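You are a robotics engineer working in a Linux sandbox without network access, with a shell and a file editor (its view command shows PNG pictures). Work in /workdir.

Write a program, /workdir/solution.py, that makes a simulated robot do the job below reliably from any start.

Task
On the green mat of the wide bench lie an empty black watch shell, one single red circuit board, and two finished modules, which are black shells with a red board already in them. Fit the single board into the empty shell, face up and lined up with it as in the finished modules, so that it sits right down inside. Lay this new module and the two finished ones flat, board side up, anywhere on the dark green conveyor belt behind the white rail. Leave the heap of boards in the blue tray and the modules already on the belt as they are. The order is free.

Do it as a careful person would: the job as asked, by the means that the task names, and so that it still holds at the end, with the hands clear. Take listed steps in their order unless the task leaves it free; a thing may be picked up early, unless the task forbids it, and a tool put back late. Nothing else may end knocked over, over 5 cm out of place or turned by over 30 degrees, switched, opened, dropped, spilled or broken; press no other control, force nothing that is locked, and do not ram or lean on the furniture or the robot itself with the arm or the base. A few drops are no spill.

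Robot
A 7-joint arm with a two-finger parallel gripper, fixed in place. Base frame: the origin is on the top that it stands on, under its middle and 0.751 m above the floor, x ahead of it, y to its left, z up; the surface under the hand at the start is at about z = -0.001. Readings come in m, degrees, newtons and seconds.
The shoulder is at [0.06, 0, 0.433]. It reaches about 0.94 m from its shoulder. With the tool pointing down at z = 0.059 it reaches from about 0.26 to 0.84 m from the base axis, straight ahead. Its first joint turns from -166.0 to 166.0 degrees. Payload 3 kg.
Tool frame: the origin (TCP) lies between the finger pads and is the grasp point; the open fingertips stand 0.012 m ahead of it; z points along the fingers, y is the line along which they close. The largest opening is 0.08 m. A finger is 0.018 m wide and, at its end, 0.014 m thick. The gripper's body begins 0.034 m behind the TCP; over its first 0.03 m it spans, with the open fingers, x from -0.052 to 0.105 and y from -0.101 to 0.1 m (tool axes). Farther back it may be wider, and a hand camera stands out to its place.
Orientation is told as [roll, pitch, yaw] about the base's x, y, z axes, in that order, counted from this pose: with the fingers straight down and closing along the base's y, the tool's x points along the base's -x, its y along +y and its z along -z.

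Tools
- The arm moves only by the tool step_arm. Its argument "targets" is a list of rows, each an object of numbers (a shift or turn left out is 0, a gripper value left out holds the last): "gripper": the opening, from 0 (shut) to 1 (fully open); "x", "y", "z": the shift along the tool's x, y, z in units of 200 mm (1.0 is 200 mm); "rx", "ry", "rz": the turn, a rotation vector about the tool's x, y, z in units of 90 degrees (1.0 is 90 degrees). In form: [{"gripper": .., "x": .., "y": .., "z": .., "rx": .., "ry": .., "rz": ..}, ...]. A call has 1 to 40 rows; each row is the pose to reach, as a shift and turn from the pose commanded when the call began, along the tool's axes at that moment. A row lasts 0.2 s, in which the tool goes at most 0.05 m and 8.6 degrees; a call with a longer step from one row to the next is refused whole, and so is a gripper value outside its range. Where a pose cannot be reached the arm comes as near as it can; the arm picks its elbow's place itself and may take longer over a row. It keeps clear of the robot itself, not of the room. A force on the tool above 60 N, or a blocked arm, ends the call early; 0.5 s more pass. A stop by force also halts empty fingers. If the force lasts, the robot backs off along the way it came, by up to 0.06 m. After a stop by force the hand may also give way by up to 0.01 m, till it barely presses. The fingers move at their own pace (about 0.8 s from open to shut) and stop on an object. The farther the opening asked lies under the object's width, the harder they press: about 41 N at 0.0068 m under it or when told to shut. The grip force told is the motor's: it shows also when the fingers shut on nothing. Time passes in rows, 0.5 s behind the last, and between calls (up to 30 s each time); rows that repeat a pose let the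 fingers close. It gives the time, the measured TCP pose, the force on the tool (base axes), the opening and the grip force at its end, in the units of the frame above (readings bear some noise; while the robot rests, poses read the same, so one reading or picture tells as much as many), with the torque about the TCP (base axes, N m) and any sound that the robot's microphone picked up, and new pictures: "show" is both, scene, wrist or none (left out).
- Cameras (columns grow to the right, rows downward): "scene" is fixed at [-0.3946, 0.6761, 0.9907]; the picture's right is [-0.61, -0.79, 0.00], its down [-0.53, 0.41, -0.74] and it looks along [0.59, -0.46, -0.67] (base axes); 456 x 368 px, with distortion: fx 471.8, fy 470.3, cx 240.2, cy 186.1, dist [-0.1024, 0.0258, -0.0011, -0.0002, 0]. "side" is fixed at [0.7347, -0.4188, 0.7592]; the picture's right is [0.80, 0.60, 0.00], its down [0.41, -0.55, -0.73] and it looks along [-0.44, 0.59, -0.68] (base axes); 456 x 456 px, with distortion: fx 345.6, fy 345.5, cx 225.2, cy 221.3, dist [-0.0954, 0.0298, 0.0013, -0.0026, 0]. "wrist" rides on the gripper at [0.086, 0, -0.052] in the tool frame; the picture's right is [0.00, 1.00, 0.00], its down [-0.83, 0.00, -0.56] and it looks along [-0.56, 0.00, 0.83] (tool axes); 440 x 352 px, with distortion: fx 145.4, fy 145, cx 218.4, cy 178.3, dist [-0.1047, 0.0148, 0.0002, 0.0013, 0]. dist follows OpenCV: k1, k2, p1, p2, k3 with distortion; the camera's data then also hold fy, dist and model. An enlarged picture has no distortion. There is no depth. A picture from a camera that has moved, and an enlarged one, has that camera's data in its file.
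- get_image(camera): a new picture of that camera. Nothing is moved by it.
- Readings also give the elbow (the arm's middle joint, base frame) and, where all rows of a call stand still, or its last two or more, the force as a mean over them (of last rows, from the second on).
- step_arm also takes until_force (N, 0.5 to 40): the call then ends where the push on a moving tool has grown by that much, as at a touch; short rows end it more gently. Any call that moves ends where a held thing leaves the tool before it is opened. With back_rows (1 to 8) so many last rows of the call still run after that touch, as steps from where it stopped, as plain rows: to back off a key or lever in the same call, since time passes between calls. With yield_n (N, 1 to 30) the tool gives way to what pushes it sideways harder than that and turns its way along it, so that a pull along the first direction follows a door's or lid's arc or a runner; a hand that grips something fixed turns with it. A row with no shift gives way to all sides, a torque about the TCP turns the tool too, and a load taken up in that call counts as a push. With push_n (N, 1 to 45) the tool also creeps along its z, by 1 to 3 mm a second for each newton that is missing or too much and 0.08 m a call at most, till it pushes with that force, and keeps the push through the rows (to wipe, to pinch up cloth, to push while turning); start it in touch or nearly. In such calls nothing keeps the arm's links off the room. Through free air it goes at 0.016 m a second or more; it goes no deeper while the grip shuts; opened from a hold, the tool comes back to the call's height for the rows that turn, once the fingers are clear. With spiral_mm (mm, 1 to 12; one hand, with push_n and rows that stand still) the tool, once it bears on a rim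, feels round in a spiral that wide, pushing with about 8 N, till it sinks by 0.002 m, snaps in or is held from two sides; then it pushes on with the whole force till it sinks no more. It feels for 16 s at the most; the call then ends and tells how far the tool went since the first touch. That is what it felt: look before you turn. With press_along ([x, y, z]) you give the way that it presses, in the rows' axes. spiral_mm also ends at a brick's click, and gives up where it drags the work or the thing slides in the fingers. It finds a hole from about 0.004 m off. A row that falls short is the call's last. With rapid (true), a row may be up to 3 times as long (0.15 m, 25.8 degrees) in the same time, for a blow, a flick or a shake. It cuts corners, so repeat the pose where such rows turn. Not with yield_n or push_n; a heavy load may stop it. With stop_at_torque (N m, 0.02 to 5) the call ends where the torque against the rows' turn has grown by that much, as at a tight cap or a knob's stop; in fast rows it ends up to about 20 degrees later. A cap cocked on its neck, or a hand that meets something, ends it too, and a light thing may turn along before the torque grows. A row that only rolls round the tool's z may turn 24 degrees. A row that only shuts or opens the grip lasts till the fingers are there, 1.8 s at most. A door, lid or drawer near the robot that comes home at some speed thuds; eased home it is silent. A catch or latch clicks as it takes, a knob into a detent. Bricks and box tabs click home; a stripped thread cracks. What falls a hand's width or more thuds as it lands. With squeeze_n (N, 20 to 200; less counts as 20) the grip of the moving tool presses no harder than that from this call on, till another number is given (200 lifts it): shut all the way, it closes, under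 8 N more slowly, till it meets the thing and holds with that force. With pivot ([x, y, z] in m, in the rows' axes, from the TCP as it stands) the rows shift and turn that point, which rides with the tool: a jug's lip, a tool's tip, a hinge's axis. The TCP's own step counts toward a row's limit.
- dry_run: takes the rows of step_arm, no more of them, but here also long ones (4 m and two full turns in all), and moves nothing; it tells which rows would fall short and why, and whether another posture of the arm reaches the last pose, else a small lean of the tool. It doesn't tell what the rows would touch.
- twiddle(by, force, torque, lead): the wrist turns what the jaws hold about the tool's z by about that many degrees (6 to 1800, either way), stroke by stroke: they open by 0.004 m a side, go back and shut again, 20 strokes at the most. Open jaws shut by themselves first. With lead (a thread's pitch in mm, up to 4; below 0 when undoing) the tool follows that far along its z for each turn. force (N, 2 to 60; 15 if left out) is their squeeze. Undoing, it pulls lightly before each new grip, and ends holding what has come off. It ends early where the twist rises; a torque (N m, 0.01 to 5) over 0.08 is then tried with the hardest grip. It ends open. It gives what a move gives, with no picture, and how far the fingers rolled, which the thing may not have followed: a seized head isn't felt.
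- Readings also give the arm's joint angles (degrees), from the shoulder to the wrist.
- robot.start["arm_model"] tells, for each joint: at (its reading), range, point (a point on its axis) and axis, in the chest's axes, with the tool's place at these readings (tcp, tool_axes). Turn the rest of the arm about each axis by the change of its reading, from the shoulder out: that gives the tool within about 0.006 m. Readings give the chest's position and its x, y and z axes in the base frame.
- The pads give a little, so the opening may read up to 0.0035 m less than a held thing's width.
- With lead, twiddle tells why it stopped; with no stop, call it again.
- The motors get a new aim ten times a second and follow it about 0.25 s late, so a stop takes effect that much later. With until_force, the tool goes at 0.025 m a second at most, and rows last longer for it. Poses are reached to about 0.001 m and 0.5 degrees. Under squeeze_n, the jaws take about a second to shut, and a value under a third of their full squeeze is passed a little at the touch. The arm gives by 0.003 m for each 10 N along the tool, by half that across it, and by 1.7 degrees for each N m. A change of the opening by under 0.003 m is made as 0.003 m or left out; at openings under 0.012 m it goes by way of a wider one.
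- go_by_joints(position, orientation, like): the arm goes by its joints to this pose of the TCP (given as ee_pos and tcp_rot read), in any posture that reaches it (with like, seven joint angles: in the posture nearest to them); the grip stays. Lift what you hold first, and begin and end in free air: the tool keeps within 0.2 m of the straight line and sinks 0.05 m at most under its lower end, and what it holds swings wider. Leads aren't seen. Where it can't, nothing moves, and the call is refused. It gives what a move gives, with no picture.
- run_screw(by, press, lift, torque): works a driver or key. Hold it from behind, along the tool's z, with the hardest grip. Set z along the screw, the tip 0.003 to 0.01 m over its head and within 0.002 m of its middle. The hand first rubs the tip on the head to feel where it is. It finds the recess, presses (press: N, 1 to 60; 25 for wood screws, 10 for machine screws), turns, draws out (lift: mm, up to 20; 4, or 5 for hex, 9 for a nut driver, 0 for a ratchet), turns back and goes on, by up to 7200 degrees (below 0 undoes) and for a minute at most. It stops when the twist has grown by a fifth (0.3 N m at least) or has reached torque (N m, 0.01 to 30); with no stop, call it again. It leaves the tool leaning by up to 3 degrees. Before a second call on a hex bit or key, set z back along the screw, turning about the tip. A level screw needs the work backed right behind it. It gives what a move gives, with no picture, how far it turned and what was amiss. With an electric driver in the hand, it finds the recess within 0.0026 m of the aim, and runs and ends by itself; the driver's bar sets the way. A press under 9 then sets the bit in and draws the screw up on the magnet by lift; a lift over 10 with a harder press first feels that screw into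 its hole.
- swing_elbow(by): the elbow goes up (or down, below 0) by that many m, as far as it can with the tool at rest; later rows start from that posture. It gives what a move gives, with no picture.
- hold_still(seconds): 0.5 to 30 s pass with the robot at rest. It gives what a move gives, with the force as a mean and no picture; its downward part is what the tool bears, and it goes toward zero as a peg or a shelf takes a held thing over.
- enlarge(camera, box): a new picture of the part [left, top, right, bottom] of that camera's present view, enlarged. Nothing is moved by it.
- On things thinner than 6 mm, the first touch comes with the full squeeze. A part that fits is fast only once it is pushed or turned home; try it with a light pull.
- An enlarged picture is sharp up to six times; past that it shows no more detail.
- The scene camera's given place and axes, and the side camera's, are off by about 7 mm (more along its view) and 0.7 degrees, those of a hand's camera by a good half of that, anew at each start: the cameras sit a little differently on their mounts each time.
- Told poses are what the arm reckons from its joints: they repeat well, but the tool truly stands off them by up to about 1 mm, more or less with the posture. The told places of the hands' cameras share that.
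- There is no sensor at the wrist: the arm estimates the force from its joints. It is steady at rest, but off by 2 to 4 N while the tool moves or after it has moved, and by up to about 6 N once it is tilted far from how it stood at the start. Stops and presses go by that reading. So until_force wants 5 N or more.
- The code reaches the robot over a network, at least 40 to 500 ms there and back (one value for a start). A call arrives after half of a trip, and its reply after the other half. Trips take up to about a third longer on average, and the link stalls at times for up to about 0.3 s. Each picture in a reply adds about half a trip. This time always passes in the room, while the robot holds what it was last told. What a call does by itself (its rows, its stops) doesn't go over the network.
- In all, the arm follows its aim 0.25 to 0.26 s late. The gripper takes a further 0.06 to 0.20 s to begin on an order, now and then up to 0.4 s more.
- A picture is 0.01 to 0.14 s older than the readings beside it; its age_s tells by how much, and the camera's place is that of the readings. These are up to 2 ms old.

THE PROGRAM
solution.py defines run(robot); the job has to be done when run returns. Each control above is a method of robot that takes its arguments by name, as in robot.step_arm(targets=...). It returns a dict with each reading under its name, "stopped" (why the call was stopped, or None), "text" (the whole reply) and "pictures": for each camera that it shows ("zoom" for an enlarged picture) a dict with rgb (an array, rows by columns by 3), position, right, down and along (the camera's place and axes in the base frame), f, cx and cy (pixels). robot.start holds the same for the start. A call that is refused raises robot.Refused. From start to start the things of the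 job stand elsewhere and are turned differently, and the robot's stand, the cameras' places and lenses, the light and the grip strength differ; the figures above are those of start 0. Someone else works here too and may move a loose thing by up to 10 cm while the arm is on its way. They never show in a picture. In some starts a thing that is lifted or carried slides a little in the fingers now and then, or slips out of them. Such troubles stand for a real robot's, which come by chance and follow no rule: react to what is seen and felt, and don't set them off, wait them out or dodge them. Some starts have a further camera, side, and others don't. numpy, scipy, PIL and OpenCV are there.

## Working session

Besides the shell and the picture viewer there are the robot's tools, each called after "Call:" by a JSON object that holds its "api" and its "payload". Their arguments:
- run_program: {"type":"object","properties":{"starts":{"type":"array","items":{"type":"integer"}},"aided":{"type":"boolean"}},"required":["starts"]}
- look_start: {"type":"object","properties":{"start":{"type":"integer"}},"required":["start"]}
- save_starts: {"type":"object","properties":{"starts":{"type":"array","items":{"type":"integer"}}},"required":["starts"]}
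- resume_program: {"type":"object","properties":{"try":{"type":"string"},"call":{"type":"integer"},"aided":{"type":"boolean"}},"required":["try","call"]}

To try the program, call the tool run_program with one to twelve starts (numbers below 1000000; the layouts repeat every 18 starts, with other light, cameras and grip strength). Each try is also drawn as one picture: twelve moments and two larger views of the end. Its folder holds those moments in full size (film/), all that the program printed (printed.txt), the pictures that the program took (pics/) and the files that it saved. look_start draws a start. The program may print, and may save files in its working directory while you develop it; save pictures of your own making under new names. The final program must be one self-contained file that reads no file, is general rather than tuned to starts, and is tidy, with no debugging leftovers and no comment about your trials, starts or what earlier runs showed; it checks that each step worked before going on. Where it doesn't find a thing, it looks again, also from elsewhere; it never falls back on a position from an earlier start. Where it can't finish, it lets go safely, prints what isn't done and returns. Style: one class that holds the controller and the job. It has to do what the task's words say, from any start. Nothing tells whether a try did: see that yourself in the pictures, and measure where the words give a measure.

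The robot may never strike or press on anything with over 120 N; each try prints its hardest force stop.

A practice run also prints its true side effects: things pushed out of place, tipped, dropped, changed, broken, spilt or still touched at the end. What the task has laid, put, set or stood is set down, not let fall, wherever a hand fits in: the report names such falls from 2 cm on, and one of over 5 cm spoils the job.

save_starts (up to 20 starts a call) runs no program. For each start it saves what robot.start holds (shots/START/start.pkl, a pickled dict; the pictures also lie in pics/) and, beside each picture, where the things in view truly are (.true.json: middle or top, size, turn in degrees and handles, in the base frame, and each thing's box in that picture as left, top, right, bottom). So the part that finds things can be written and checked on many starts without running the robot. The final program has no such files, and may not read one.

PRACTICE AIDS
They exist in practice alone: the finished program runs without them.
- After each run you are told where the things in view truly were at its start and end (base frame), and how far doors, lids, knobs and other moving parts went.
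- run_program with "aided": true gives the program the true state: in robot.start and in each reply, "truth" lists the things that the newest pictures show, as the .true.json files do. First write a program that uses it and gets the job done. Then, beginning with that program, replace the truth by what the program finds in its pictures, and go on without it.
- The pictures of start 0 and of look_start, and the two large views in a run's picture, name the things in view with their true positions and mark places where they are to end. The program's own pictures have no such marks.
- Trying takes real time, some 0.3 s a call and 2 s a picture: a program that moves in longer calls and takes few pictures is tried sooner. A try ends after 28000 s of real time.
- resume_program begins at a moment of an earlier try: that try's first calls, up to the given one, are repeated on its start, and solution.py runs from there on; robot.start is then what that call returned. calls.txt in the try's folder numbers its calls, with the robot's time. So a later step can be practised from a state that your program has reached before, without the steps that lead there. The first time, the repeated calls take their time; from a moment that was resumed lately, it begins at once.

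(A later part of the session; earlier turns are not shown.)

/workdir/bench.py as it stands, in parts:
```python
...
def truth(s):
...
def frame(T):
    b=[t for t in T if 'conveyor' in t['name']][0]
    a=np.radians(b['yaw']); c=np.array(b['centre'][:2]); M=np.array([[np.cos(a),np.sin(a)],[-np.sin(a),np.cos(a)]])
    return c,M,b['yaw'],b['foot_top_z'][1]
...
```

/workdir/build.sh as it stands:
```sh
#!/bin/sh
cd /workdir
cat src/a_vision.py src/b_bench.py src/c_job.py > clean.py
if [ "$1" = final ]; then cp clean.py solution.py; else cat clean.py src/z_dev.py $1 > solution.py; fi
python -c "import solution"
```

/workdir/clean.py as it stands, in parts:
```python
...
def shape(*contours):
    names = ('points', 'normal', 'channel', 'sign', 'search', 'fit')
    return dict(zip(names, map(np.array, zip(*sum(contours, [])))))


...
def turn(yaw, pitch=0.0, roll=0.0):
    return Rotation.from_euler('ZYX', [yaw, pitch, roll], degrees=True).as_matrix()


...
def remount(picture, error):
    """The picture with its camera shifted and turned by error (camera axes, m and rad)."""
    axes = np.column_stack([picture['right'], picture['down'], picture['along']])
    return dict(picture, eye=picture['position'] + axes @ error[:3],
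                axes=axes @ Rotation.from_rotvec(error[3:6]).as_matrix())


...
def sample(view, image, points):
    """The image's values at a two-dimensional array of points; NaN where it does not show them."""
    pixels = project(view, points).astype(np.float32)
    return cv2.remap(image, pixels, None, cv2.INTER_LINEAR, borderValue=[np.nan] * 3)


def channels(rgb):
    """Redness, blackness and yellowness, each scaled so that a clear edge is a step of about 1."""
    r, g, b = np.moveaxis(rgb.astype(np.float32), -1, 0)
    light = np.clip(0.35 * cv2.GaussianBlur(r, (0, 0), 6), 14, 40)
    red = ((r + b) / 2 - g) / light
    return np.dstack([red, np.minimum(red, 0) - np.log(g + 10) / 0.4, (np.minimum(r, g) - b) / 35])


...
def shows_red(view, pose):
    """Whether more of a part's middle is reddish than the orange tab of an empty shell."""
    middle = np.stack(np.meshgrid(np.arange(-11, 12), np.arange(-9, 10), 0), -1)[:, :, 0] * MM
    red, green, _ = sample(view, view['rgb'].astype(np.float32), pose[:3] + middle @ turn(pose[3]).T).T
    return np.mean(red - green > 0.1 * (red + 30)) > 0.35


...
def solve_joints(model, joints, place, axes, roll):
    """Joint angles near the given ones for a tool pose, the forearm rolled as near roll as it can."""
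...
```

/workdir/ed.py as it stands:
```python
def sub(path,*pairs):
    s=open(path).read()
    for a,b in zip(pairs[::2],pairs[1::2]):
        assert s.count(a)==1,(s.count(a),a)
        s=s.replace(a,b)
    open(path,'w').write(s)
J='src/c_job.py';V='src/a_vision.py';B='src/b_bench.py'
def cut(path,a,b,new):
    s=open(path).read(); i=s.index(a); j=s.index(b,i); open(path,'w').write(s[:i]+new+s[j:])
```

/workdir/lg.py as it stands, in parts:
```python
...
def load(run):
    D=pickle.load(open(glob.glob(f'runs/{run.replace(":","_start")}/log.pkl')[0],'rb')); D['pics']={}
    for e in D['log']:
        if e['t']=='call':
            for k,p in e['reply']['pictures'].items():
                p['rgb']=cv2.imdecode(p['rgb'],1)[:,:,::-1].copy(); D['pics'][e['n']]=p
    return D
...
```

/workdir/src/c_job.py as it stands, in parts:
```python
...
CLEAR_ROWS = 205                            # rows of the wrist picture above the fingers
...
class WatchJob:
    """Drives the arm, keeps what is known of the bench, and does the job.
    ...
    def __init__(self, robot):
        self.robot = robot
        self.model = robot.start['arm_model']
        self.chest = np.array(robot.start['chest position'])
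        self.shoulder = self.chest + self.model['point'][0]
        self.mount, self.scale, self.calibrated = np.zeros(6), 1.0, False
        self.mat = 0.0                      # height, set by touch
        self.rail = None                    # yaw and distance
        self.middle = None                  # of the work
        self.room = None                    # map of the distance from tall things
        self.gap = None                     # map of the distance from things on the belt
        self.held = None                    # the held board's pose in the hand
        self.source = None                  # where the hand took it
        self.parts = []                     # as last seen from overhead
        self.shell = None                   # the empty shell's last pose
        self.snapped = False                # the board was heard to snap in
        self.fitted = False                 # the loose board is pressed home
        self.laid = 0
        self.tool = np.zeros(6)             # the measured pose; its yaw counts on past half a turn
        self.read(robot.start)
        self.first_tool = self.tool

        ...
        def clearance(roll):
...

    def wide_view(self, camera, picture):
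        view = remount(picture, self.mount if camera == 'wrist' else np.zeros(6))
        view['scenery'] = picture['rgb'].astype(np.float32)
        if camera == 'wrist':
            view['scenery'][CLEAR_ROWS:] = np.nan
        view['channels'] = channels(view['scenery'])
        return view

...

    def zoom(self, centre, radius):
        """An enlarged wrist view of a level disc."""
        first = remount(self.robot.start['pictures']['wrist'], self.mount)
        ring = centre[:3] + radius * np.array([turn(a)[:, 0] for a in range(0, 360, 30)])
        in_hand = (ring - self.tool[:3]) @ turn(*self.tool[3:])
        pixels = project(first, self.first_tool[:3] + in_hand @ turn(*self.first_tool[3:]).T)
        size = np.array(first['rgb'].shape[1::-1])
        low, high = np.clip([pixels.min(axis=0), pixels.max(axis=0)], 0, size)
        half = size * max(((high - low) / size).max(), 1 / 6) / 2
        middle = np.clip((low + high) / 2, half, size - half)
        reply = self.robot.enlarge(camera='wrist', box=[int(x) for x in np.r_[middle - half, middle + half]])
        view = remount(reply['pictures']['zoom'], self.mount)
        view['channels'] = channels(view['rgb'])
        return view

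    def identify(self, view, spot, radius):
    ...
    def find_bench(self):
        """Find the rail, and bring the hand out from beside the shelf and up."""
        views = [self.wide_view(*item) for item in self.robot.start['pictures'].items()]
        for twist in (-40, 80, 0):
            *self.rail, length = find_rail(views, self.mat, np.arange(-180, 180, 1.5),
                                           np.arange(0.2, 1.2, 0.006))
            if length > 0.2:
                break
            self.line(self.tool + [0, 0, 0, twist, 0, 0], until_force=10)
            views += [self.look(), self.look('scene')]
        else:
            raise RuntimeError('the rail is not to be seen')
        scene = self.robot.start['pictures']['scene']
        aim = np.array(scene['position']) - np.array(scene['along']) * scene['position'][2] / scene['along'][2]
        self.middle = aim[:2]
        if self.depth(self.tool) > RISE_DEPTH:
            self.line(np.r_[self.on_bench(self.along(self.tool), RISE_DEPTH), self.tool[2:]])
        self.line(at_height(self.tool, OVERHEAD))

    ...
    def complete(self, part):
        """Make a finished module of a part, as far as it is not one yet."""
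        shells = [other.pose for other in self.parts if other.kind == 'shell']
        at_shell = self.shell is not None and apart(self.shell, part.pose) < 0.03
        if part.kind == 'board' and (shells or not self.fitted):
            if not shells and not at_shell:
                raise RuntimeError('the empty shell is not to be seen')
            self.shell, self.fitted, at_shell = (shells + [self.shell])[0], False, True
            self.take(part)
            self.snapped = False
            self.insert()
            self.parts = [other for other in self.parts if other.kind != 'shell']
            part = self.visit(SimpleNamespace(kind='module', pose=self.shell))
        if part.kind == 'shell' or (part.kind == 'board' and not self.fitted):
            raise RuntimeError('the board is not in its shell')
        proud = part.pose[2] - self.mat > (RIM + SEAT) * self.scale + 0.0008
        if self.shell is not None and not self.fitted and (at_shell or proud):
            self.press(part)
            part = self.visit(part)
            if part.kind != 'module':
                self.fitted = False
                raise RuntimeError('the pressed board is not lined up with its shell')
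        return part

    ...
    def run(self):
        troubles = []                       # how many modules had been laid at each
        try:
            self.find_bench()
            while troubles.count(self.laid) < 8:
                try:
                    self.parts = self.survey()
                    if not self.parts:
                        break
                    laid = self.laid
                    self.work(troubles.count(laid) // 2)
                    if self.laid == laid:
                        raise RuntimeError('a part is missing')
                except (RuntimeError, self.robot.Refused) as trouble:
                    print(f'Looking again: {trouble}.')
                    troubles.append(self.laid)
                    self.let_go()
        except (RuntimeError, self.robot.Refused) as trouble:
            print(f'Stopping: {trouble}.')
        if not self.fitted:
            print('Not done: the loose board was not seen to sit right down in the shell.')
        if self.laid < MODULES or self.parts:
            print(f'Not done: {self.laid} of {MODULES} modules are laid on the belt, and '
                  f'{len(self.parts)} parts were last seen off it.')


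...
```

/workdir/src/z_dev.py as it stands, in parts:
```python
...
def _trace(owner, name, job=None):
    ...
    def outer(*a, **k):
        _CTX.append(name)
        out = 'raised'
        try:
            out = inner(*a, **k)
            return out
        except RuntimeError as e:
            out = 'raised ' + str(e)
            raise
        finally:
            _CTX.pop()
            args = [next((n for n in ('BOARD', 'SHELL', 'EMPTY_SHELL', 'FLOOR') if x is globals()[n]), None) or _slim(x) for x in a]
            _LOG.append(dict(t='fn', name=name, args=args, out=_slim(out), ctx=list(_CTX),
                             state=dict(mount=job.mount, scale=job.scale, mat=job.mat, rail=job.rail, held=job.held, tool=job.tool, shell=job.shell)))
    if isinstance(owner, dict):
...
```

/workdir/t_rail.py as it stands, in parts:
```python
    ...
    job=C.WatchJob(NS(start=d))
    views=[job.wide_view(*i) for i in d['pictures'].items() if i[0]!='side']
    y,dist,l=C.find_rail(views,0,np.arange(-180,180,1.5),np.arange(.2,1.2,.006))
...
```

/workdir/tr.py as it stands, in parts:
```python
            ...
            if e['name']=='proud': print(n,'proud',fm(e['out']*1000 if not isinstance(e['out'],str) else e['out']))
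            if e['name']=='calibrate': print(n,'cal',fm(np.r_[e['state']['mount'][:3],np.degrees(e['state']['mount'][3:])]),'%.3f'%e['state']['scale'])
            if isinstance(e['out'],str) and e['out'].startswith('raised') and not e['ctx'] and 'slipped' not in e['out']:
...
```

```bash
cd /workdir && python - <<'E'
from ed import *
sub(V,"return np.mean(red - green > 0.1 * (red + 30)) > 0.35","return np.mean(red - green > 0.15 * (red + 30)) > 0.38",
'''def channels(rgb):''','''def white_balance(rgb):
    """Gains that take the colour cast out of a picture's lowest rows, which show something white."""
    white = np.median(rgb[-16:], axis=(0, 1)) + 1
    return np.clip(white[1] / white, 0.8, 1.25).astype(np.float32)


def channels(rgb):''',
"sample(view, view['rgb'].astype(np.float32), pose[:3]","sample(view, view['scenery'], pose[:3]",
"np.moveaxis(rgb.astype(np.float32), -1, 0)","np.moveaxis(rgb, -1, 0)")
cut(J,'    def wide_view(self','    def zoom(self','''    def balance_colours(self):
        """Learn the colour casts of plain and enlarged wrist pictures from the hand's white body."""
        rgb = self.robot.start['pictures']['wrist']['rgb']
        height, width = rgb.shape[:2]
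        body = [int(0.45 * width), int(0.9 * height), int(0.55 * width), height]
        enlarged = self.robot.enlarge(camera='wrist', box=body)['pictures']['zoom']['rgb']
        self.gains = {'wrist': white_balance(rgb), 'zoom': white_balance(enlarged)}

    def view(self, camera, picture):
        view = remount(picture, self.mount if camera in ('wrist', 'zoom') else np.zeros(6))
        view['scenery'] = picture['rgb'].astype(np.float32) * self.gains.get(camera, 1)
        if camera == 'wrist':
            view['scenery'][CLEAR_ROWS:] = np.nan
        view['channels'] = channels(view['scenery'])
        return view

    def look(self, camera='wrist'):
        return self.view(camera, self.robot.get_image(camera=camera)['pictures'][camera])

''')
sub(J,'''        view = remount(reply['pictures']['zoom'], self.mount)
        view['channels'] = channels(view['rgb'])
        return view
''','''        return self.view('zoom', reply['pictures']['zoom'])
''',"self.wide_view(*item)","self.view(*item)",
"            self.find_bench()\n","            self.balance_colours()\n            self.find_bench()\n",
"        self.mat = 0.0 ","        self.gains = {}                     # each camera's white balance\n        self.mat = 0.0 ",
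'''            if not shells and not at_shell:
''','''            if not shells and self.shell is None:
''',
'''        if part.kind == 'shell' or (part.kind == 'board' and not self.fitted):
''','''        if part.kind == 'shell':
            self.shell = part.pose
        if part.kind == 'shell' or (part.kind == 'board' and not self.fitted):
''')
E
sed -i 's/wide_view/view/' src/z_dev.py t_rail.py; sed -i 's/wide_view/view/' t_rail.py; sed -i "s/shell=job.shell)))/shell=job.shell, gains=job.gains)))/" src/z_dev.py; sed -i "s/'%.3f'%e\['state'\]\['scale'\])/'%.3f'%e['state']['scale'],*[g[::2].round(2) for g in e['state'].get('gains',{}).values()])/" tr.py; ./build.sh
```

```text
(no output)
```

Call:
{"api": "run_program", "payload": {"starts": [26,32,49,50,40,43], "aided": true}}

```text
start 26: the program ran to its end; ended at 228 s after 166 calls; force stops 0; side effects: none; picture: runs/021_start26/film.png
truly, at the start (base frame, m): wet-glued red circuit board middle [0.453, 0.146, -0.005], turned -46.0 degrees; work shell top [0.439, 0.315, -0.005], turned -123.0 degrees; black watch shell middle [0.439, 0.315, -0.004], turned -123.0 degrees; green conveyor belt middle [0.69, 0.459, -0.048], turned -46.0 degrees; wet-glued watch module middle [0.322, 0.25, -0.004], turned -60.0 degrees; cured watch module middle [0.3, -0.038, -0.004], turned -34.0 degrees; fitted red circuit board middle [0.643, 0.282, 0.399], turned -59.0 degrees; wet-glued red circuit board middle [0.335, 0.242, -0.002], turned -60.0 degrees; black watch module middle [0.643, 0.297, 0.397], turned -59.0 degrees; black watch module middle [0.603, 0.347, 0.401], turned -54.0 degrees; fitted red circuit board middle [0.616, 0.342, 0.402], turned -54.0 degrees; black watch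 module middle [0.584, 0.38, 0.398], turned 35.0 degrees; press lever middle [0.511, -0.163, 0.253], turned to -0.0 degrees (shut 0.0, open 88.0); fitted red circuit board middle [0.673, 0.313, 0.404], turned -88.0 degrees; ram of the press middle [0.459, -0.163, 0.147], slid to 0.0 (shut 0.0, open 0.041); black watch module middle [0.665, 0.326, 0.403], turned -88.0 degrees
truly, at the end (base frame, m): wet-glued red circuit board middle [0.594, 0.367, -0.006], turned -136.0 degrees; work shell top [0.598, 0.382, -0.009], turned -137.0 degrees; black watch shell middle [0.598, 0.382, -0.008], turned -137.0 degrees; green conveyor belt middle [0.69, 0.459, -0.048], turned -46.0 degrees; wet-glued watch module middle [0.547, 0.436, -0.008], turned -137.0 degrees; cured watch module middle [0.638, 0.315, -0.008], turned 43.0 degrees; black watch module middle [0.603, 0.347, 0.401], turned -54.0 degrees; fitted red circuit board middle [0.616, 0.342, 0.402], turned -54.0 degrees; fitted red circuit board middle [0.643, 0.282, 0.399], turned -59.0 degrees; black watch module middle [0.643, 0.297, 0.397], turned -59.0 degrees; black watch module middle [0.584, 0.38, 0.398], turned 35.0 degrees; red circuit board middle [0.581, 0.39, 0.42], turned 157.0 degrees; red circuit board middle [0.618, 0.342, 0.424], turned 103.0 degrees; fitted red circuit board middle [0.589, 0.392, 0.408], turned 35.0 degrees; black watch module middle [0.629, 0.368, 0.404], turned -51.0 degrees; fitted red circuit board middle [0.636, 0.354, 0.403], turned -51.0 degrees
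truly, parts that move: press lever turns from 0 (shut) to 88 (open) degrees: -0 at the start, -0 to -0 on the way, -0 at the end; ram of the press slides from 0 (shut) to 41 (open) mm: 0 at the start, 0 to 0 on the way, 0 at the end; slide table of the press slides from 0 (shut) to 75 (open) mm: 0 at the start, 0 to 0 on the way, 0 at the end
wall 272 cpu 21

start 32: the program ran to its end; ended at 335 s after 230 calls; force stops 0; side effects: none; picture: runs/021_start32/film.png
truly, at the start (base frame, m): wet-glued red circuit board middle [0.538, -0.052, 0.001], turned -135.0 degrees; work shell top [0.736, -0.011, 0.001], turned 102.0 degrees; black watch shell middle [0.736, -0.011, 0.001], turned 102.0 degrees; green conveyor belt middle [0.856, -0.283, -0.042], turned -135.0 degrees; wet-glued watch module middle [0.64, 0.081, 0.001], turned -149.0 degrees; cured watch module middle [0.351, 0.097, 0.001], turned -123.0 degrees; bonded red circuit board middle [0.35, 0.082, 0.003], turned -123.0 degrees; heaped red circuit board middle [0.713, 0.314, 0.064], turned -153.0 degrees; heaped red circuit board middle [0.706, 0.328, 0.048], turned -144.0 degrees; heaped red circuit board middle [0.714, 0.353, 0.069], turned -121.0 degrees; heaped red circuit board middle [0.732, 0.33, 0.075], turned -84.0 degrees; heaped red circuit board middle [0.725, 0.324, 0.074], turned -76.0 degrees; heaped red circuit board middle [0.715, 0.344, 0.046], turned 161.0 degrees; heaped red circuit board middle [0.735, 0.345, 0.059], turned 12.0 degrees; wet-glued red circuit board middle [0.632, 0.068, 0.003], turned -149.0 degrees; heaped red circuit board middle [0.757, 0.305, 0.076], turned 132.0 degrees
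truly, at the end (base frame, m): wet-glued red circuit board middle [0.786, -0.185, -0.001], turned -45.0 degrees; work shell top [0.772, -0.18, -0.003], turned -45.0 degrees; black watch shell middle [0.772, -0.18, -0.003], turned -45.0 degrees; green conveyor belt middle [0.856, -0.283, -0.042], turned -135.0 degrees; wet-glued watch module middle [0.732, -0.246, -0.003], turned 134.0 degrees; cured watch module middle [0.678, -0.299, -0.003], turned 134.0 degrees; black watch module middle [0.742, -0.198, 0.407], turned -142.0 degrees; fitted red circuit board middle [0.738, -0.212, 0.407], turned -142.0 degrees; black watch module middle [0.775, -0.179, 0.403], turned -54.0 degrees; fitted red circuit board middle [0.678, -0.24, 0.405], turned -148.0 degrees; red circuit board middle [0.785, -0.175, 0.426], turned 68.0 degrees; black watch module middle [0.693, -0.239, 0.403], turned -148.0 degrees; red circuit board middle [0.737, -0.214, 0.43], turned 15.0 degrees; fitted red circuit board middle [0.787, -0.184, 0.414], turned -54.0 degrees; black watch module middle [0.764, -0.223, 0.41], turned -140.0 degrees; fitted red circuit board middle [0.75, -0.231, 0.409], turned -140.0 degrees
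truly, parts that move: press lever turns from 0 (shut) to 88 (open) degrees: -0 at the start, -0 to -0 on the way, -0 at the end; ram of the press slides from 0 (shut) to 41 (open) mm: 0 at the start, 0 to 0 on the way, 0 at the end; lid of the hard case turns from 0 (shut) to 150 (open) degrees: -0 at the start, -0 to -0 on the way, -0 at the end; slide table of the press slides from 0 (shut) to 75 (open) mm: 0 at the start, 0 to 0 on the way, 0 at the end
Looking again: a part slipped out of the fingers.
Looking again: a part slipped out of the fingers.
wall 369 cpu 25

start 49: the program ran to its end; ended at 299 s after 202 calls; force stops 0; side effects: none; picture: runs/021_start49/film.png
truly, at the start (base frame, m): wet-glued red circuit board middle [0.506, -0.039, -0.002], turned -132.0 degrees; work shell top [0.673, 0.001, -0.002], turned 137.0 degrees; black watch shell middle [0.673, 0.001, -0.001], turned 137.0 degrees; green conveyor belt middle [0.837, -0.25, -0.045], turned -132.0 degrees; wet-glued watch module middle [0.6, 0.1, -0.001], turned -146.0 degrees; cured watch module middle [0.311, 0.099, -0.001], turned -120.0 degrees; fitted red circuit board middle [0.657, -0.218, 0.402], turned -144.0 degrees; black watch module middle [0.673, -0.216, 0.401], turned -144.0 degrees; press lever middle [0.203, -0.12, 0.256], turned to -0.0 degrees (shut 0.0, open 88.0); fitted red circuit board middle [0.658, -0.27, 0.421], turned -114.0 degrees; fitted red circuit board middle [0.691, -0.245, 0.407], turned -174.0 degrees; black watch module middle [0.67, -0.261, 0.419], turned -114.0 degrees; fitted red circuit board middle [0.715, -0.186, 0.405], turned -139.0 degrees; black watch module middle [0.665, -0.289, 0.401], turned -53.0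 degrees; black watch module middle [0.719, -0.172, 0.404], turned -139.0 degrees; black watch module middle [0.675, -0.272, 0.41], turned -101.0 degrees
truly, at the end (base frame, m): wet-glued red circuit board middle [0.745, -0.167, -0.003], turned 139.0 degrees; work shell top [0.76, -0.17, -0.006], turned 139.0 degrees; black watch shell middle [0.76, -0.17, -0.005], turned 139.0 degrees; green conveyor belt middle [0.837, -0.25, -0.045], turned -132.0 degrees; wet-glued watch module middle [0.809, -0.114, -0.005], turned 139.0 degrees; cured watch module middle [0.709, -0.226, -0.005], turned 139.0 degrees; black watch module middle [0.719, -0.172, 0.404], turned -139.0 degrees; fitted red circuit board middle [0.715, -0.186, 0.405], turned -139.0 degrees; fitted red circuit board middle [0.657, -0.218, 0.402], turned -144.0 degrees; black watch module middle [0.75, -0.151, 0.401], turned -51.0 degrees; black watch module middle [0.673, -0.216, 0.401], turned -144.0 degrees; red circuit board middle [0.76, -0.147, 0.423], turned 71.0 degrees; red circuit board middle [0.715, -0.188, 0.428], turned 18.0 degrees; fitted red circuit board middle [0.763, -0.155, 0.411], turned -51.0 degrees; black watch module middle [0.742, -0.196, 0.408], turned -136.0 degrees; fitted red circuit board middle [0.729, -0.204, 0.406], turned -136.0 degrees
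truly, parts that move: press lever turns from 0 (shut) to 88 (open) degrees: -0 at the start, -0 to -0 on the way, -0 at the end; ram of the press slides from 0 (shut) to 41 (open) mm: 0 at the start, 0 to 0 on the way, 0 at the end; slide table of the press slides from 0 (shut) to 75 (open) mm: 0 at the start, 0 to 0 on the way, 0 at the end
Looking again: a part slipped out of the fingers.
wall 323 cpu 25

start 50: the program ran to its end; ended at 306 s after 216 calls; force stops 0; side effects: none; picture: runs/021_start50/film.png
truly, at the start (base frame, m): wet-glued red circuit board middle [0.538, -0.052, 0.001], turned -135.0 degrees; work shell top [0.736, -0.011, 0.001], turned 102.0 degrees; black watch shell middle [0.736, -0.011, 0.001], turned 102.0 degrees; green conveyor belt middle [0.856, -0.282, -0.042], turned -135.0 degrees; wet-glued watch module middle [0.64, 0.081, 0.001], turned -149.0 degrees; cured watch module middle [0.351, 0.097, 0.001], turned -123.0 degrees; bonded red circuit board middle [0.35, 0.082, 0.003], turned -123.0 degrees; heaped red circuit board middle [0.706, 0.329, 0.048], turned -144.0 degrees; heaped red circuit board middle [0.713, 0.314, 0.064], turned -153.0 degrees; heaped red circuit board middle [0.714, 0.353, 0.069], turned -121.0 degrees; heaped red circuit board middle [0.732, 0.33, 0.075], turned -84.0 degrees; heaped red circuit board middle [0.715, 0.344, 0.046], turned 161.0 degrees; heaped red circuit board middle [0.725, 0.324, 0.074], turned -76.0 degrees; heaped red circuit board middle [0.735, 0.345, 0.059], turned 12.0 degrees; ram of the press middle [0.229, -0.064, 0.153], slid to 0.0 (shut 0.0, open 0.041); heaped red circuit board middle [0.751, 0.392, 0.054], turned 131.0 degrees
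truly, at the end (base frame, m): wet-glued red circuit board middle [0.794, -0.183, -0.001], turned -45.0 degrees; work shell top [0.779, -0.179, -0.003], turned -44.0 degrees; black watch shell middle [0.779, -0.179, -0.003], turned -44.0 degrees; green conveyor belt middle [0.856, -0.282, -0.042], turned -135.0 degrees; wet-glued watch module middle [0.74, -0.245, -0.003], turned 135.0 degrees; cured watch module middle [0.687, -0.298, -0.003], turned 135.0 degrees; black watch module middle [0.742, -0.198, 0.407], turned -142.0 degrees; fitted red circuit board middle [0.738, -0.211, 0.407], turned -142.0 degrees; black watch module middle [0.775, -0.178, 0.403], turned -54.0 degrees; red circuit board middle [0.785, -0.175, 0.426], turned 68.0 degrees; fitted red circuit board middle [0.678, -0.24, 0.405], turned -148.0 degrees; black watch module middle [0.693, -0.239, 0.403], turned -148.0 degrees; fitted red circuit board middle [0.787, -0.184, 0.414], turned -54.0 degrees; red circuit board middle [0.737, -0.214, 0.43], turned 15.0 degrees; black watch module middle [0.764, -0.223, 0.41], turned -140.0 degrees; fitted red circuit board middle [0.75, -0.231, 0.409], turned -140.0 degrees
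truly, parts that move: ram of the press slides from 0 (shut) to 41 (open) mm: 0 at the start, 0 to 0 on the way, 0 at the end; press lever turns from 0 (shut) to 88 (open) degrees: -0 at the start, -0 to -0 on the way, -0 at the end; slide table of the press slides from 0 (shut) to 75 (open) mm: 0 at the start, 0 to 0 on the way, 0 at the end
Looking again: a part slipped out of the fingers.
wall 334 cpu 24

start 40: the program ran to its end; ended at 267 s after 171 calls; force stops 0; side effects: none; picture: runs/021_start40/film.png
truly, at the start (base frame, m): wet-glued red circuit board middle [0.432, 0.206, 0.003], turned -39.0 degrees; work shell top [0.364, 0.382, 0.003], turned 65.0 degrees; black watch shell middle [0.364, 0.382, 0.003], turned 65.0 degrees; green conveyor belt middle [0.624, 0.548, -0.04], turned -39.0 degrees; wet-glued watch module middle [0.288, 0.291, 0.003], turned -53.0 degrees; cured watch module middle [0.305, 0.003, 0.003], turned -27.0 degrees; heaped red circuit board middle [0.085, 0.403, 0.088], turned 124.0 degrees; heaped red circuit board middle [0.098, 0.396, 0.084], turned 18.0 degrees; heaped red circuit board middle [0.136, 0.494, 0.09], turned 93.0 degrees; heaped red circuit board middle [0.117, 0.443, 0.073], turned 65.0 degrees; heaped red circuit board middle [0.119, 0.446, 0.062], turned 120.0 degrees; heaped red circuit board middle [0.12, 0.456, 0.066], turned 60.0 degrees; heaped red circuit board middle [0.146, 0.474, 0.069], turned -96.0 degrees; heaped red circuit board middle [0.094, 0.495, 0.08], turned -175.0 degrees; heaped red circuit board middle [0.045, 0.426, 0.091], turned -171.0 degrees; heaped red circuit board middle [0.079, 0.463, 0.081], turned -63.0 degrees
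truly, at the end (base frame, m): wet-glued red circuit board middle [0.508, 0.49, 0.002], turned 51.0 degrees; work shell top [0.506, 0.475, -0.001], turned 51.0 degrees; black watch shell middle [0.506, 0.475, -0.001], turned 51.0 degrees; green conveyor belt middle [0.624, 0.548, -0.04], turned -39.0 degrees; wet-glued watch module middle [0.573, 0.446, -0.001], turned -129.0 degrees; cured watch module middle [0.447, 0.522, -0.001], turned 51.0 degrees; black watch module middle [0.553, 0.425, 0.409], turned -46.0 degrees; black watch module middle [0.53, 0.455, 0.405], turned 42.0 degrees; red circuit board middle [0.526, 0.465, 0.428], turned 165.0 degrees; fitted red circuit board middle [0.567, 0.422, 0.409], turned -46.0 degrees; fitted red circuit board middle [0.534, 0.468, 0.416], turned 42.0 degrees; fitted red circuit board middle [0.602, 0.366, 0.407], turned -51.0 degrees; black watch module middle [0.599, 0.381, 0.405], turned -51.0 degrees; red circuit board middle [0.569, 0.422, 0.432], turned 111.0 degrees; light blue tray middle [0.434, 0.548, 0.422], turned -51.0 degrees; black watch module middle [0.576, 0.45, 0.412], turned -43.0 degrees
truly, parts that move: slide table of the press slides from 0 (shut) to 75 (open) mm: 0 at the start, 0 to 0 on the way, 0 at the end; ram of the press slides from 0 (shut) to 41 (open) mm: 0 at the start, 0 to 0 on the way, 0 at the end; press lever turns from 0 (shut) to 88 (open) degrees: -0 at the start, -0 to -0 on the way, -0 at the end
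wall 312 cpu 22

start 43: the program ran to its end; ended at 285 s after 166 calls; force stops 0; side effects: none; picture: runs/021_start43/film.png
truly, at the start (base frame, m): wet-glued red circuit board middle [0.43, 0.289, -0.001], turned -91.0 degrees; work shell top [0.527, 0.459, -0.001], turned 31.0 degrees; black watch shell middle [0.527, 0.459, 0.0], turned 31.0 degrees; green conveyor belt middle [0.817, 0.347, -0.044], turned -91.0 degrees; wet-glued watch module middle [0.409, 0.455, 0.0], turned -105.0 degrees; cured watch module middle [0.192, 0.265, 0.0], turned -79.0 degrees; wet-glued red circuit board middle [0.413, 0.441, 0.002], turned -105.0 degrees; bonded red circuit board middle [0.202, 0.253, 0.002], turned -79.0 degrees; press lever middle [0.254, 0.028, 0.257], turned to -0.0 degrees (shut 0.0, open 88.0); ram of the press middle [0.217, 0.064, 0.151], slid to 0.0 (shut 0.0, open 0.041); heaped red circuit board middle [0.375, 0.669, 0.08], turned -34.0 degrees; heaped red circuit board middle [0.298, 0.673, 0.062], turned -109.0 degrees; heaped red circuit board middle [0.373, 0.684, 0.084], turned 71.0 degrees; heaped red circuit board middle [0.301, 0.697, 0.073], turned -39.0 degrees; heaped red circuit board middle [0.3, 0.689, 0.073], turned -31.0 degrees; heaped red circuit board middle [0.283, 0.678, 0.047], turned -99.0 degrees
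truly, at the end (base frame, m): wet-glued red circuit board middle [0.703, 0.372, -0.002], turned -1.0 degrees; work shell top [0.69, 0.364, -0.005], turned -1.0 degrees; black watch shell middle [0.69, 0.364, -0.004], turned -1.0 degrees; green conveyor belt middle [0.817, 0.347, -0.044], turned -91.0 degrees; wet-glued watch module middle [0.708, 0.294, -0.004], turned 178.0 degrees; cured watch module middle [0.707, 0.219, -0.004], turned 178.0 degrees; black watch module middle [0.677, 0.328, 0.405], turned -98.0 degrees; fitted red circuit board middle [0.683, 0.315, 0.406], turned -98.0 degrees; black watch module middle [0.687, 0.364, 0.402], turned -10.0 degrees; red circuit board middle [0.692, 0.374, 0.424], turned 112.0 degrees; fitted red circuit board middle [0.661, 0.253, 0.403], turned -103.0 degrees; black watch module middle [0.671, 0.264, 0.401], turned -103.0 degrees; fitted red circuit board middle [0.699, 0.369, 0.412], turned -10.0 degrees; red circuit board middle [0.685, 0.313, 0.428], turned 59.0 degrees; black watch module middle [0.711, 0.325, 0.408], turned -95.0 degrees; fitted red circuit board middle [0.706, 0.31, 0.407], turned -95.0 degrees
truly, parts that move: press lever turns from 0 (shut) to 88 (open) degrees: -0 at the start, -0 to -0 on the way, -0 at the end; ram of the press slides from 0 (shut) to 41 (open) mm: 0 at the start, 0 to 0 on the way, 0 at the end; slide table of the press slides from 0 (shut) to 75 (open) mm: 0 at the start, 0 to 0 on the way, 0 at the end
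wall 311 cpu 23
```

```bash
cd /workdir && cp clean.py good1.py && python tr.py 021:26 021:32 021:49 021:50 021:40 021:43 | cut -c1-120 | paste -sd' ' | sed 's/==/\n/g'; python - <<'E'
import pickle,glob,numpy as np
for d in sorted(glob.glob('runs/0*/log.pkl')):
    D=pickle.load(open(d,'rb')); first={}; moved={}
    for e in [dict(t='call',n=0,reply=D['start'],ctx=[])]+D['log']:
        if e['t']!='call': continue
        if 'take' in e['ctx']: break
        for t in e['reply'].get('truth',[]):
            if t['name'] in('black watch shell','wet-glued watch module','cured watch module'):
                p=np.array(t['centre']); first.setdefault(t['name'],p)
                if np.linalg.norm(p-first[t['name']])>.004: moved.setdefault(t['name'],(e['n'],p-first[t['name']]))
    if moved: print(d,moved)
E
```

```text
 021:26 36 cal [0.2 1.2 -5.2|-0.1 0.1 -0.1] 1.003 [1.   0.98] [0.92 0.99] clear (0.031, 'shelf', 104) 
 021:32 34 cal [-0.6 0.6 -2.9|-0.3 0.1 -0.1] 1.006 [0.97 0.95] [0.9  0.96] 127 deliver/travel 14 stopped in row 4: the held thing left the tool; th 186 deliver/travel 20 stopped in row 12: the held thing left the tool; t clear (0.03, 'shelf', 218) 
 021:49 37 cal [0.9 1.1 0.5|0.0 -0.1 0.3] 1.001 [0.81 1.03] [0.88 1.09] 105 deliver/travel 14 stopped in row 13: the held thing left the tool; t clear (0.026, 'shelf', 136) 
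 021:50 35 cal [0.9 -3.1 -1.6|0.0 -0.0 0.0] 1.002 [1.09 1.  ] [1.05 0.99] 53 find_shell/travel 20 stopped in row 17: the held thing left the tool; t clear (0.021, 'press', 195) 
 021:40 35 cal [-1.1 2.4 10.0|-0.0 0.1 -0.1] 1.000 [0.96 0.9 ] [0.98 0.97] clear (0.03, 'shelf', 130) 
 021:43 33 cal [-0.7 0.4 8.0|-0.1 0.1 -0.2] 1.000 [1.01 1.05] [1.05 1.05] clear (0.031, 'shelf', 100)
```

```bash
cd /workdir && cat > extra.py <<'E'


_insert = WatchJob.insert
def _shifted(self):
    if not hasattr(self, 'fooled'):
        self.fooled = True
        a = self.rail[0] + (-60 if self.rail[0] < -100 else 10 if self.rail[0] < -60 else -120)
        self.shell = self.shell + np.r_[0.095 * turn(a)[:, 0], 20, 0, 0]
    _insert(self)
    raise KeyboardInterrupt
WatchJob.insert = _shifted
_tb = SimpleNamespace(format_exc=lambda: 'cut')
E
./build.sh extra.py
```

```text
(no output)
```

Call:
{"api": "run_program", "payload": {"starts": [36,38,42], "aided": true}}

```text
start 36: the program ran to its end; ended at 109 s after 73 calls; force stops 0; side effects: none; picture: runs/022_start36/film.png
truly, at the start (base frame, m): wet-glued red circuit board middle [0.467, 0.103, 0.003], turned -50.0 degrees; work shell top [0.442, 0.3, 0.003], turned 87.0 degrees; black watch shell middle [0.442, 0.3, 0.004], turned 87.0 degrees; green conveyor belt middle [0.723, 0.4, -0.04], turned -50.0 degrees; wet-glued watch module middle [0.343, 0.215, 0.004], turned -64.0 degrees; cured watch module middle [0.303, -0.071, 0.004], turned -38.0 degrees; wet-glued red circuit board middle [0.355, 0.207, 0.006], turned -64.0 degrees; black watch module middle [0.612, 0.328, 0.406], turned 31.0 degrees; light blue tray middle [0.536, 0.438, 0.423], turned -62.0 degrees; heaped red circuit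 board middle [0.315, 0.471, 0.068], turned -10.0 degrees; black watch module middle [0.629, 0.294, 0.409], turned -57.0 degrees; red circuit board middle [0.61, 0.338, 0.428], turned 153.0 degrees; heaped red circuit board middle [0.24, 0.422, 0.07], turned -107.0 degrees; fitted red circuit board middle [0.619, 0.34, 0.416], turned 31.0 degrees; heaped red circuit board middle [0.234, 0.444, 0.091], turned 82.0 degrees; fitted red circuit board middle [0.642, 0.288, 0.41], turned -57.0 degrees
truly, at the end (base frame, m): wet-glued red circuit board middle [0.435, 0.314, 0.007], turned 87.0 degrees; work shell top [0.442, 0.3, 0.003], turned 87.0 degrees; black watch shell middle [0.442, 0.3, 0.004], turned 87.0 degrees; green conveyor belt middle [0.723, 0.4, -0.04], turned -50.0 degrees; wet-glued watch module middle [0.343, 0.215, 0.004], turned -64.0 degrees; cured watch module middle [0.303, -0.071, 0.004], turned -38.0 degrees; wet-glued red circuit board middle [0.355, 0.207, 0.006], turned -64.0 degrees; heaped red circuit board middle [0.315, 0.471, 0.068], turned -10.0 degrees; heaped red circuit board middle [0.3, 0.469, 0.052], turned -44.0 degrees; heaped red circuit board middle [0.277, 0.468, 0.049], turned -163.0 degrees; heaped red circuit board middle [0.288, 0.473, 0.07], turned -106.0 degrees; heaped red circuit board middle [0.24, 0.422, 0.07], turned -107.0 degrees; heaped red circuit board middle [0.254, 0.454, 0.061], turned 36.0 degrees; heaped red circuit board middle [0.27, 0.483, 0.063], turned -123.0 degrees; heaped red circuit board middle [0.299, 0.511, 0.073], turned -150.0 degrees; heaped red circuit board middle [0.269, 0.471, 0.079], turned -87.0 degrees
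truly, parts that move: slide table of the press slides from 0 (shut) to 75 (open) mm: 0 at the start, 0 to 0 on the way, 0 at the end; ram of the press slides from 0 (shut) to 41 (open) mm: 0 at the start, 0 to 0 on the way, 0 at the end; press lever turns from 0 (shut) to 88 (open) degrees: -0 at the start, -0 to -0 on the way, -0 at the end
cut
wall 129 cpu 16

start 38: the program ran to its end; ended at 125 s after 72 calls; force stops 0; side effects: none; picture: runs/022_start38/film.png
truly, at the start (base frame, m): wet-glued red circuit board middle [0.524, -0.045, 0.002], turned -136.0 degrees; work shell top [0.728, 0.005, 0.002], turned -110.0 degrees; black watch shell middle [0.728, 0.005, 0.002], turned -110.0 degrees; green conveyor belt middle [0.838, -0.279, -0.041], turned -136.0 degrees; wet-glued watch module middle [0.627, 0.087, 0.002], turned -150.0 degrees; cured watch module middle [0.339, 0.106, 0.002], turned -124.0 degrees; heaped red circuit board middle [0.704, 0.319, 0.065], turned -154.0 degrees; heaped red circuit board middle [0.696, 0.333, 0.049], turned -144.0 degrees; heaped red circuit board middle [0.723, 0.334, 0.076], turned -84.0 degrees; heaped red circuit board middle [0.716, 0.329, 0.075], turned -76.0 degrees; heaped red circuit board middle [0.705, 0.358, 0.07], turned -121.0 degrees; wet-glued red circuit board middle [0.619, 0.074, 0.004], turned -150.0 degrees; heaped red circuit board middle [0.755, 0.262, 0.082], turned -79.0 degrees; heaped red circuit board middle [0.706, 0.349, 0.047], turned 161.0 degrees; heaped red circuit board middle [0.764, 0.273, 0.086], turned 26.0 degrees; heaped red circuit board middle [0.747, 0.309, 0.076], turned 131.0 degrees
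truly, at the end (base frame, m): wet-glued red circuit board middle [0.731, -0.01, 0.006], turned -110.0 degrees; work shell top [0.729, 0.004, 0.002], turned -111.0 degrees; black watch shell middle [0.729, 0.004, 0.002], turned -111.0 degrees; green conveyor belt middle [0.838, -0.279, -0.041], turned -136.0 degrees; wet-glued watch module middle [0.627, 0.087, 0.002], turned -150.0 degrees; cured watch module middle [0.339, 0.106, 0.002], turned -124.0 degrees; wet-glued red circuit board middle [0.619, 0.074, 0.004], turned -150.0 degrees; heaped red circuit board middle [0.881, 0.132, 0.067], turned -96.0 degrees; heaped red circuit board middle [0.877, 0.147, 0.051], turned -130.0 degrees; heaped red circuit board middle [0.88, 0.159, 0.069], turned 168.0 degrees; heaped red circuit board middle [0.826, 0.204, 0.068], turned 167.0 degrees; heaped red circuit board middle [0.89, 0.178, 0.061], turned 151.0 degrees; heaped red circuit board middle [0.877, 0.178, 0.078], turned -173.0 degrees; heaped red circuit board middle [0.919, 0.151, 0.072], turned 124.0 degrees; heaped red circuit board middle [0.863, 0.189, 0.073], turned -27.0 degrees; heaped red circuit board middle [0.848, 0.211, 0.089], turned -4.0 degrees
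truly, parts that move: press lever turns from 0 (shut) to 88 (open) degrees: -0 at the start, -0 to -0 on the way, -0 at the end; slide table of the press slides from 0 (shut) to 75 (open) mm: 0 at the start, 0 to 0 on the way, 0 at the end; ram of the press slides from 0 (shut) to 41 (open) mm: 0 at the start, 0 to 0 on the way, 0 at the end
cut
wall 131 cpu 16

start 42: the program ran to its end; ended at 141 s after 94 calls; force stops 0; side effects: none; picture: runs/022_start42/film.png
truly, at the start (base frame, m): wet-glued red circuit board middle [0.413, 0.34, 0.003], turned -88.0 degrees; work shell top [0.524, 0.515, 0.003], turned -52.0 degrees; black watch shell middle [0.524, 0.515, 0.004], turned -52.0 degrees; green conveyor belt middle [0.797, 0.415, -0.04], turned -88.0 degrees; wet-glued watch module middle [0.385, 0.505, 0.004], turned -102.0 degrees; cured watch module middle [0.176, 0.305, 0.004], turned -76.0 degrees; press lever middle [0.249, 0.071, 0.261], turned to -0.0 degrees (shut 0.0, open 88.0); black hard case middle [0.699, 0.059, 0.406], turned -123.0 degrees; black phone middle [0.702, 0.178, 0.406], turned -92.0 degrees; lid of the hard case middle [0.699, 0.059, 0.418], turned to -0.0 degrees (shut 0.0, open 150.0); black door fob middle [0.704, 0.05, 0.424], turned -113.0 degrees; fitted red circuit board middle [0.645, 0.314, 0.408], turned -101.0 degrees; black watch module middle [0.7, 0.267, 0.406], turned -10.0 degrees; fitted red circuit board middle [0.682, 0.276, 0.426], turned -70.0 degrees; black watch module middle [0.655, 0.326, 0.406], turned -101.0 degrees; black watch module middle [0.684, 0.292, 0.424], turned -70.0 degrees
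truly, at the end (base frame, m): wet-glued red circuit board middle [0.538, 0.51, 0.006], turned -52.0 degrees; work shell top [0.524, 0.515, 0.003], turned -52.0 degrees; black watch shell middle [0.524, 0.515, 0.004], turned -52.0 degrees; green conveyor belt middle [0.797, 0.415, -0.04], turned -88.0 degrees; wet-glued watch module middle [0.385, 0.505, 0.004], turned -102.0 degrees; cured watch module middle [0.176, 0.305, 0.004], turned -76.0 degrees; wet-glued red circuit board middle [0.389, 0.491, 0.006], turned -102.0 degrees; heaped red circuit board middle [0.522, 0.723, 0.068], turned -49.0 degrees; heaped red circuit board middle [0.509, 0.73, 0.052], turned -82.0 degrees; heaped red circuit board middle [0.501, 0.741, 0.07], turned -145.0 degrees; heaped red circuit board middle [0.432, 0.731, 0.07], turned -145.0 degrees; heaped red circuit board middle [0.534, 0.764, 0.073], turned 171.0 degrees; heaped red circuit board middle [0.494, 0.76, 0.063], turned -161.0 degrees; heaped red circuit board middle [0.485, 0.751, 0.079], turned -126.0 degrees; heaped red circuit board middle [0.429, 0.736, 0.053], turned 123.0 degrees; heaped red circuit board middle [0.441, 0.738, 0.066], turned 166.0 degrees
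truly, parts that move: press lever turns from 0 (shut) to 88 (open) degrees: -0 at the start, -0 to -0 on the way, -0 at the end; lid of the hard case turns from 0 (shut) to 150 (open) degrees: -0 at the start, -0 to -0 on the way, -0 at the end; ram of the press slides from 0 (shut) to 41 (open) mm: 0 at the start, 0 to 0 on the way, 0 at the end; slide table of the press slides from 0 (shut) to 75 (open) mm: 0 at the start, 0 to 0 on the way, 0 at the end
cut
wall 157 cpu 18
```

```bash
cd /workdir && python - <<'E'
import pickle,os,numpy as np,arm
import clean as C
from bench import truth,frame
np.set_printoptions(precision=3,suppress=True,linewidth=200)
R=[];W=[]
for s in sorted(map(int,os.listdir('shots'))):
    d=pickle.load(open(f'shots/{s}/start.pkl','rb')); fr=frame(truth(s)); c,M,yaw,z=fr
    p=np.array(d['ee_pos']); uv=M@(p[:2]-c); sc=d['pictures']['scene']
    aim=np.array(sc['position'])-np.array(sc['along'])*sc['position'][2]/sc['along'][2]
    R.append(np.r_[uv,p[2],d['tcp_rot'],M@(aim[:2]-c)])
    q=np.array(d['joint angles'],float); a=np.r_[np.array([uv[0],min(uv[1],-.39)])@M+c,p[2]]; b=np.r_[a[:2],.4]; worst=(9,)
    for k,x in enumerate(np.vstack([np.linspace(p,a,4),np.linspace(a,b,5)[1:]])):
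        q2=C.solve_joints(d['arm_model'],q,x-d['chest position'],C.TOOL_DOWN,0)
        if q2 is None: continue
        q=q2; n,cl=min(arm.clearance(d,q,fr).items(),key=lambda k:k[1]); worst=min(worst,(cl[0],n,k,s))
    W.append(worst)
print(np.min(R,0),np.max(R,0),sorted(W)[:6],sep='\n')
E
awk 'length>100{print FILENAME": "FNR": "length}' src/a_vision.py src/b_bench.py src/c_job.py | paste -sd' '
```

```text
[-0.432 -0.767  0.211 -0.1   -0.1   -0.2   -0.243 -0.47 ]
[ 0.429 -0.231  0.323  0.1    0.2    0.3    0.278 -0.266]
[(-0.025, 'shelf', 0, 30), (0.018, 'shelf', 0, 35), (0.037, 'shelf', 0, 4), (0.042, 'lever', 3, 20), (0.042, 'lever', 3, 41), (0.042, 'shelf', 0, 11)]
src/a_vision.py: 156: 101 src/a_vision.py: 189: 104 src/a_vision.py: 191: 101 src/a_vision.py: 205: 109 src/a_vision.py: 278: 106 src/a_vision.py: 300: 111 src/b_bench.py: 62: 103 src/b_bench.py: 84: 102 src/b_bench.py: 90: 103 src/c_job.py: 68: 101 src/c_job.py: 97: 113 src/c_job.py: 124: 103 src/c_job.py: 184: 102 src/c_job.py: 234: 101 src/c_job.py: 262: 109 src/c_job.py: 283: 101 src/c_job.py: 296: 101 src/c_job.py: 297: 104 src/c_job.py: 356: 111 src/c_job.py: 391: 108 src/c_job.py: 393: 107 src/c_job.py: 488: 101 src/c_job.py: 505: 107 src/c_job.py: 588: 102 src/c_job.py: 680: 101 src/c_job.py: 692: 106
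```

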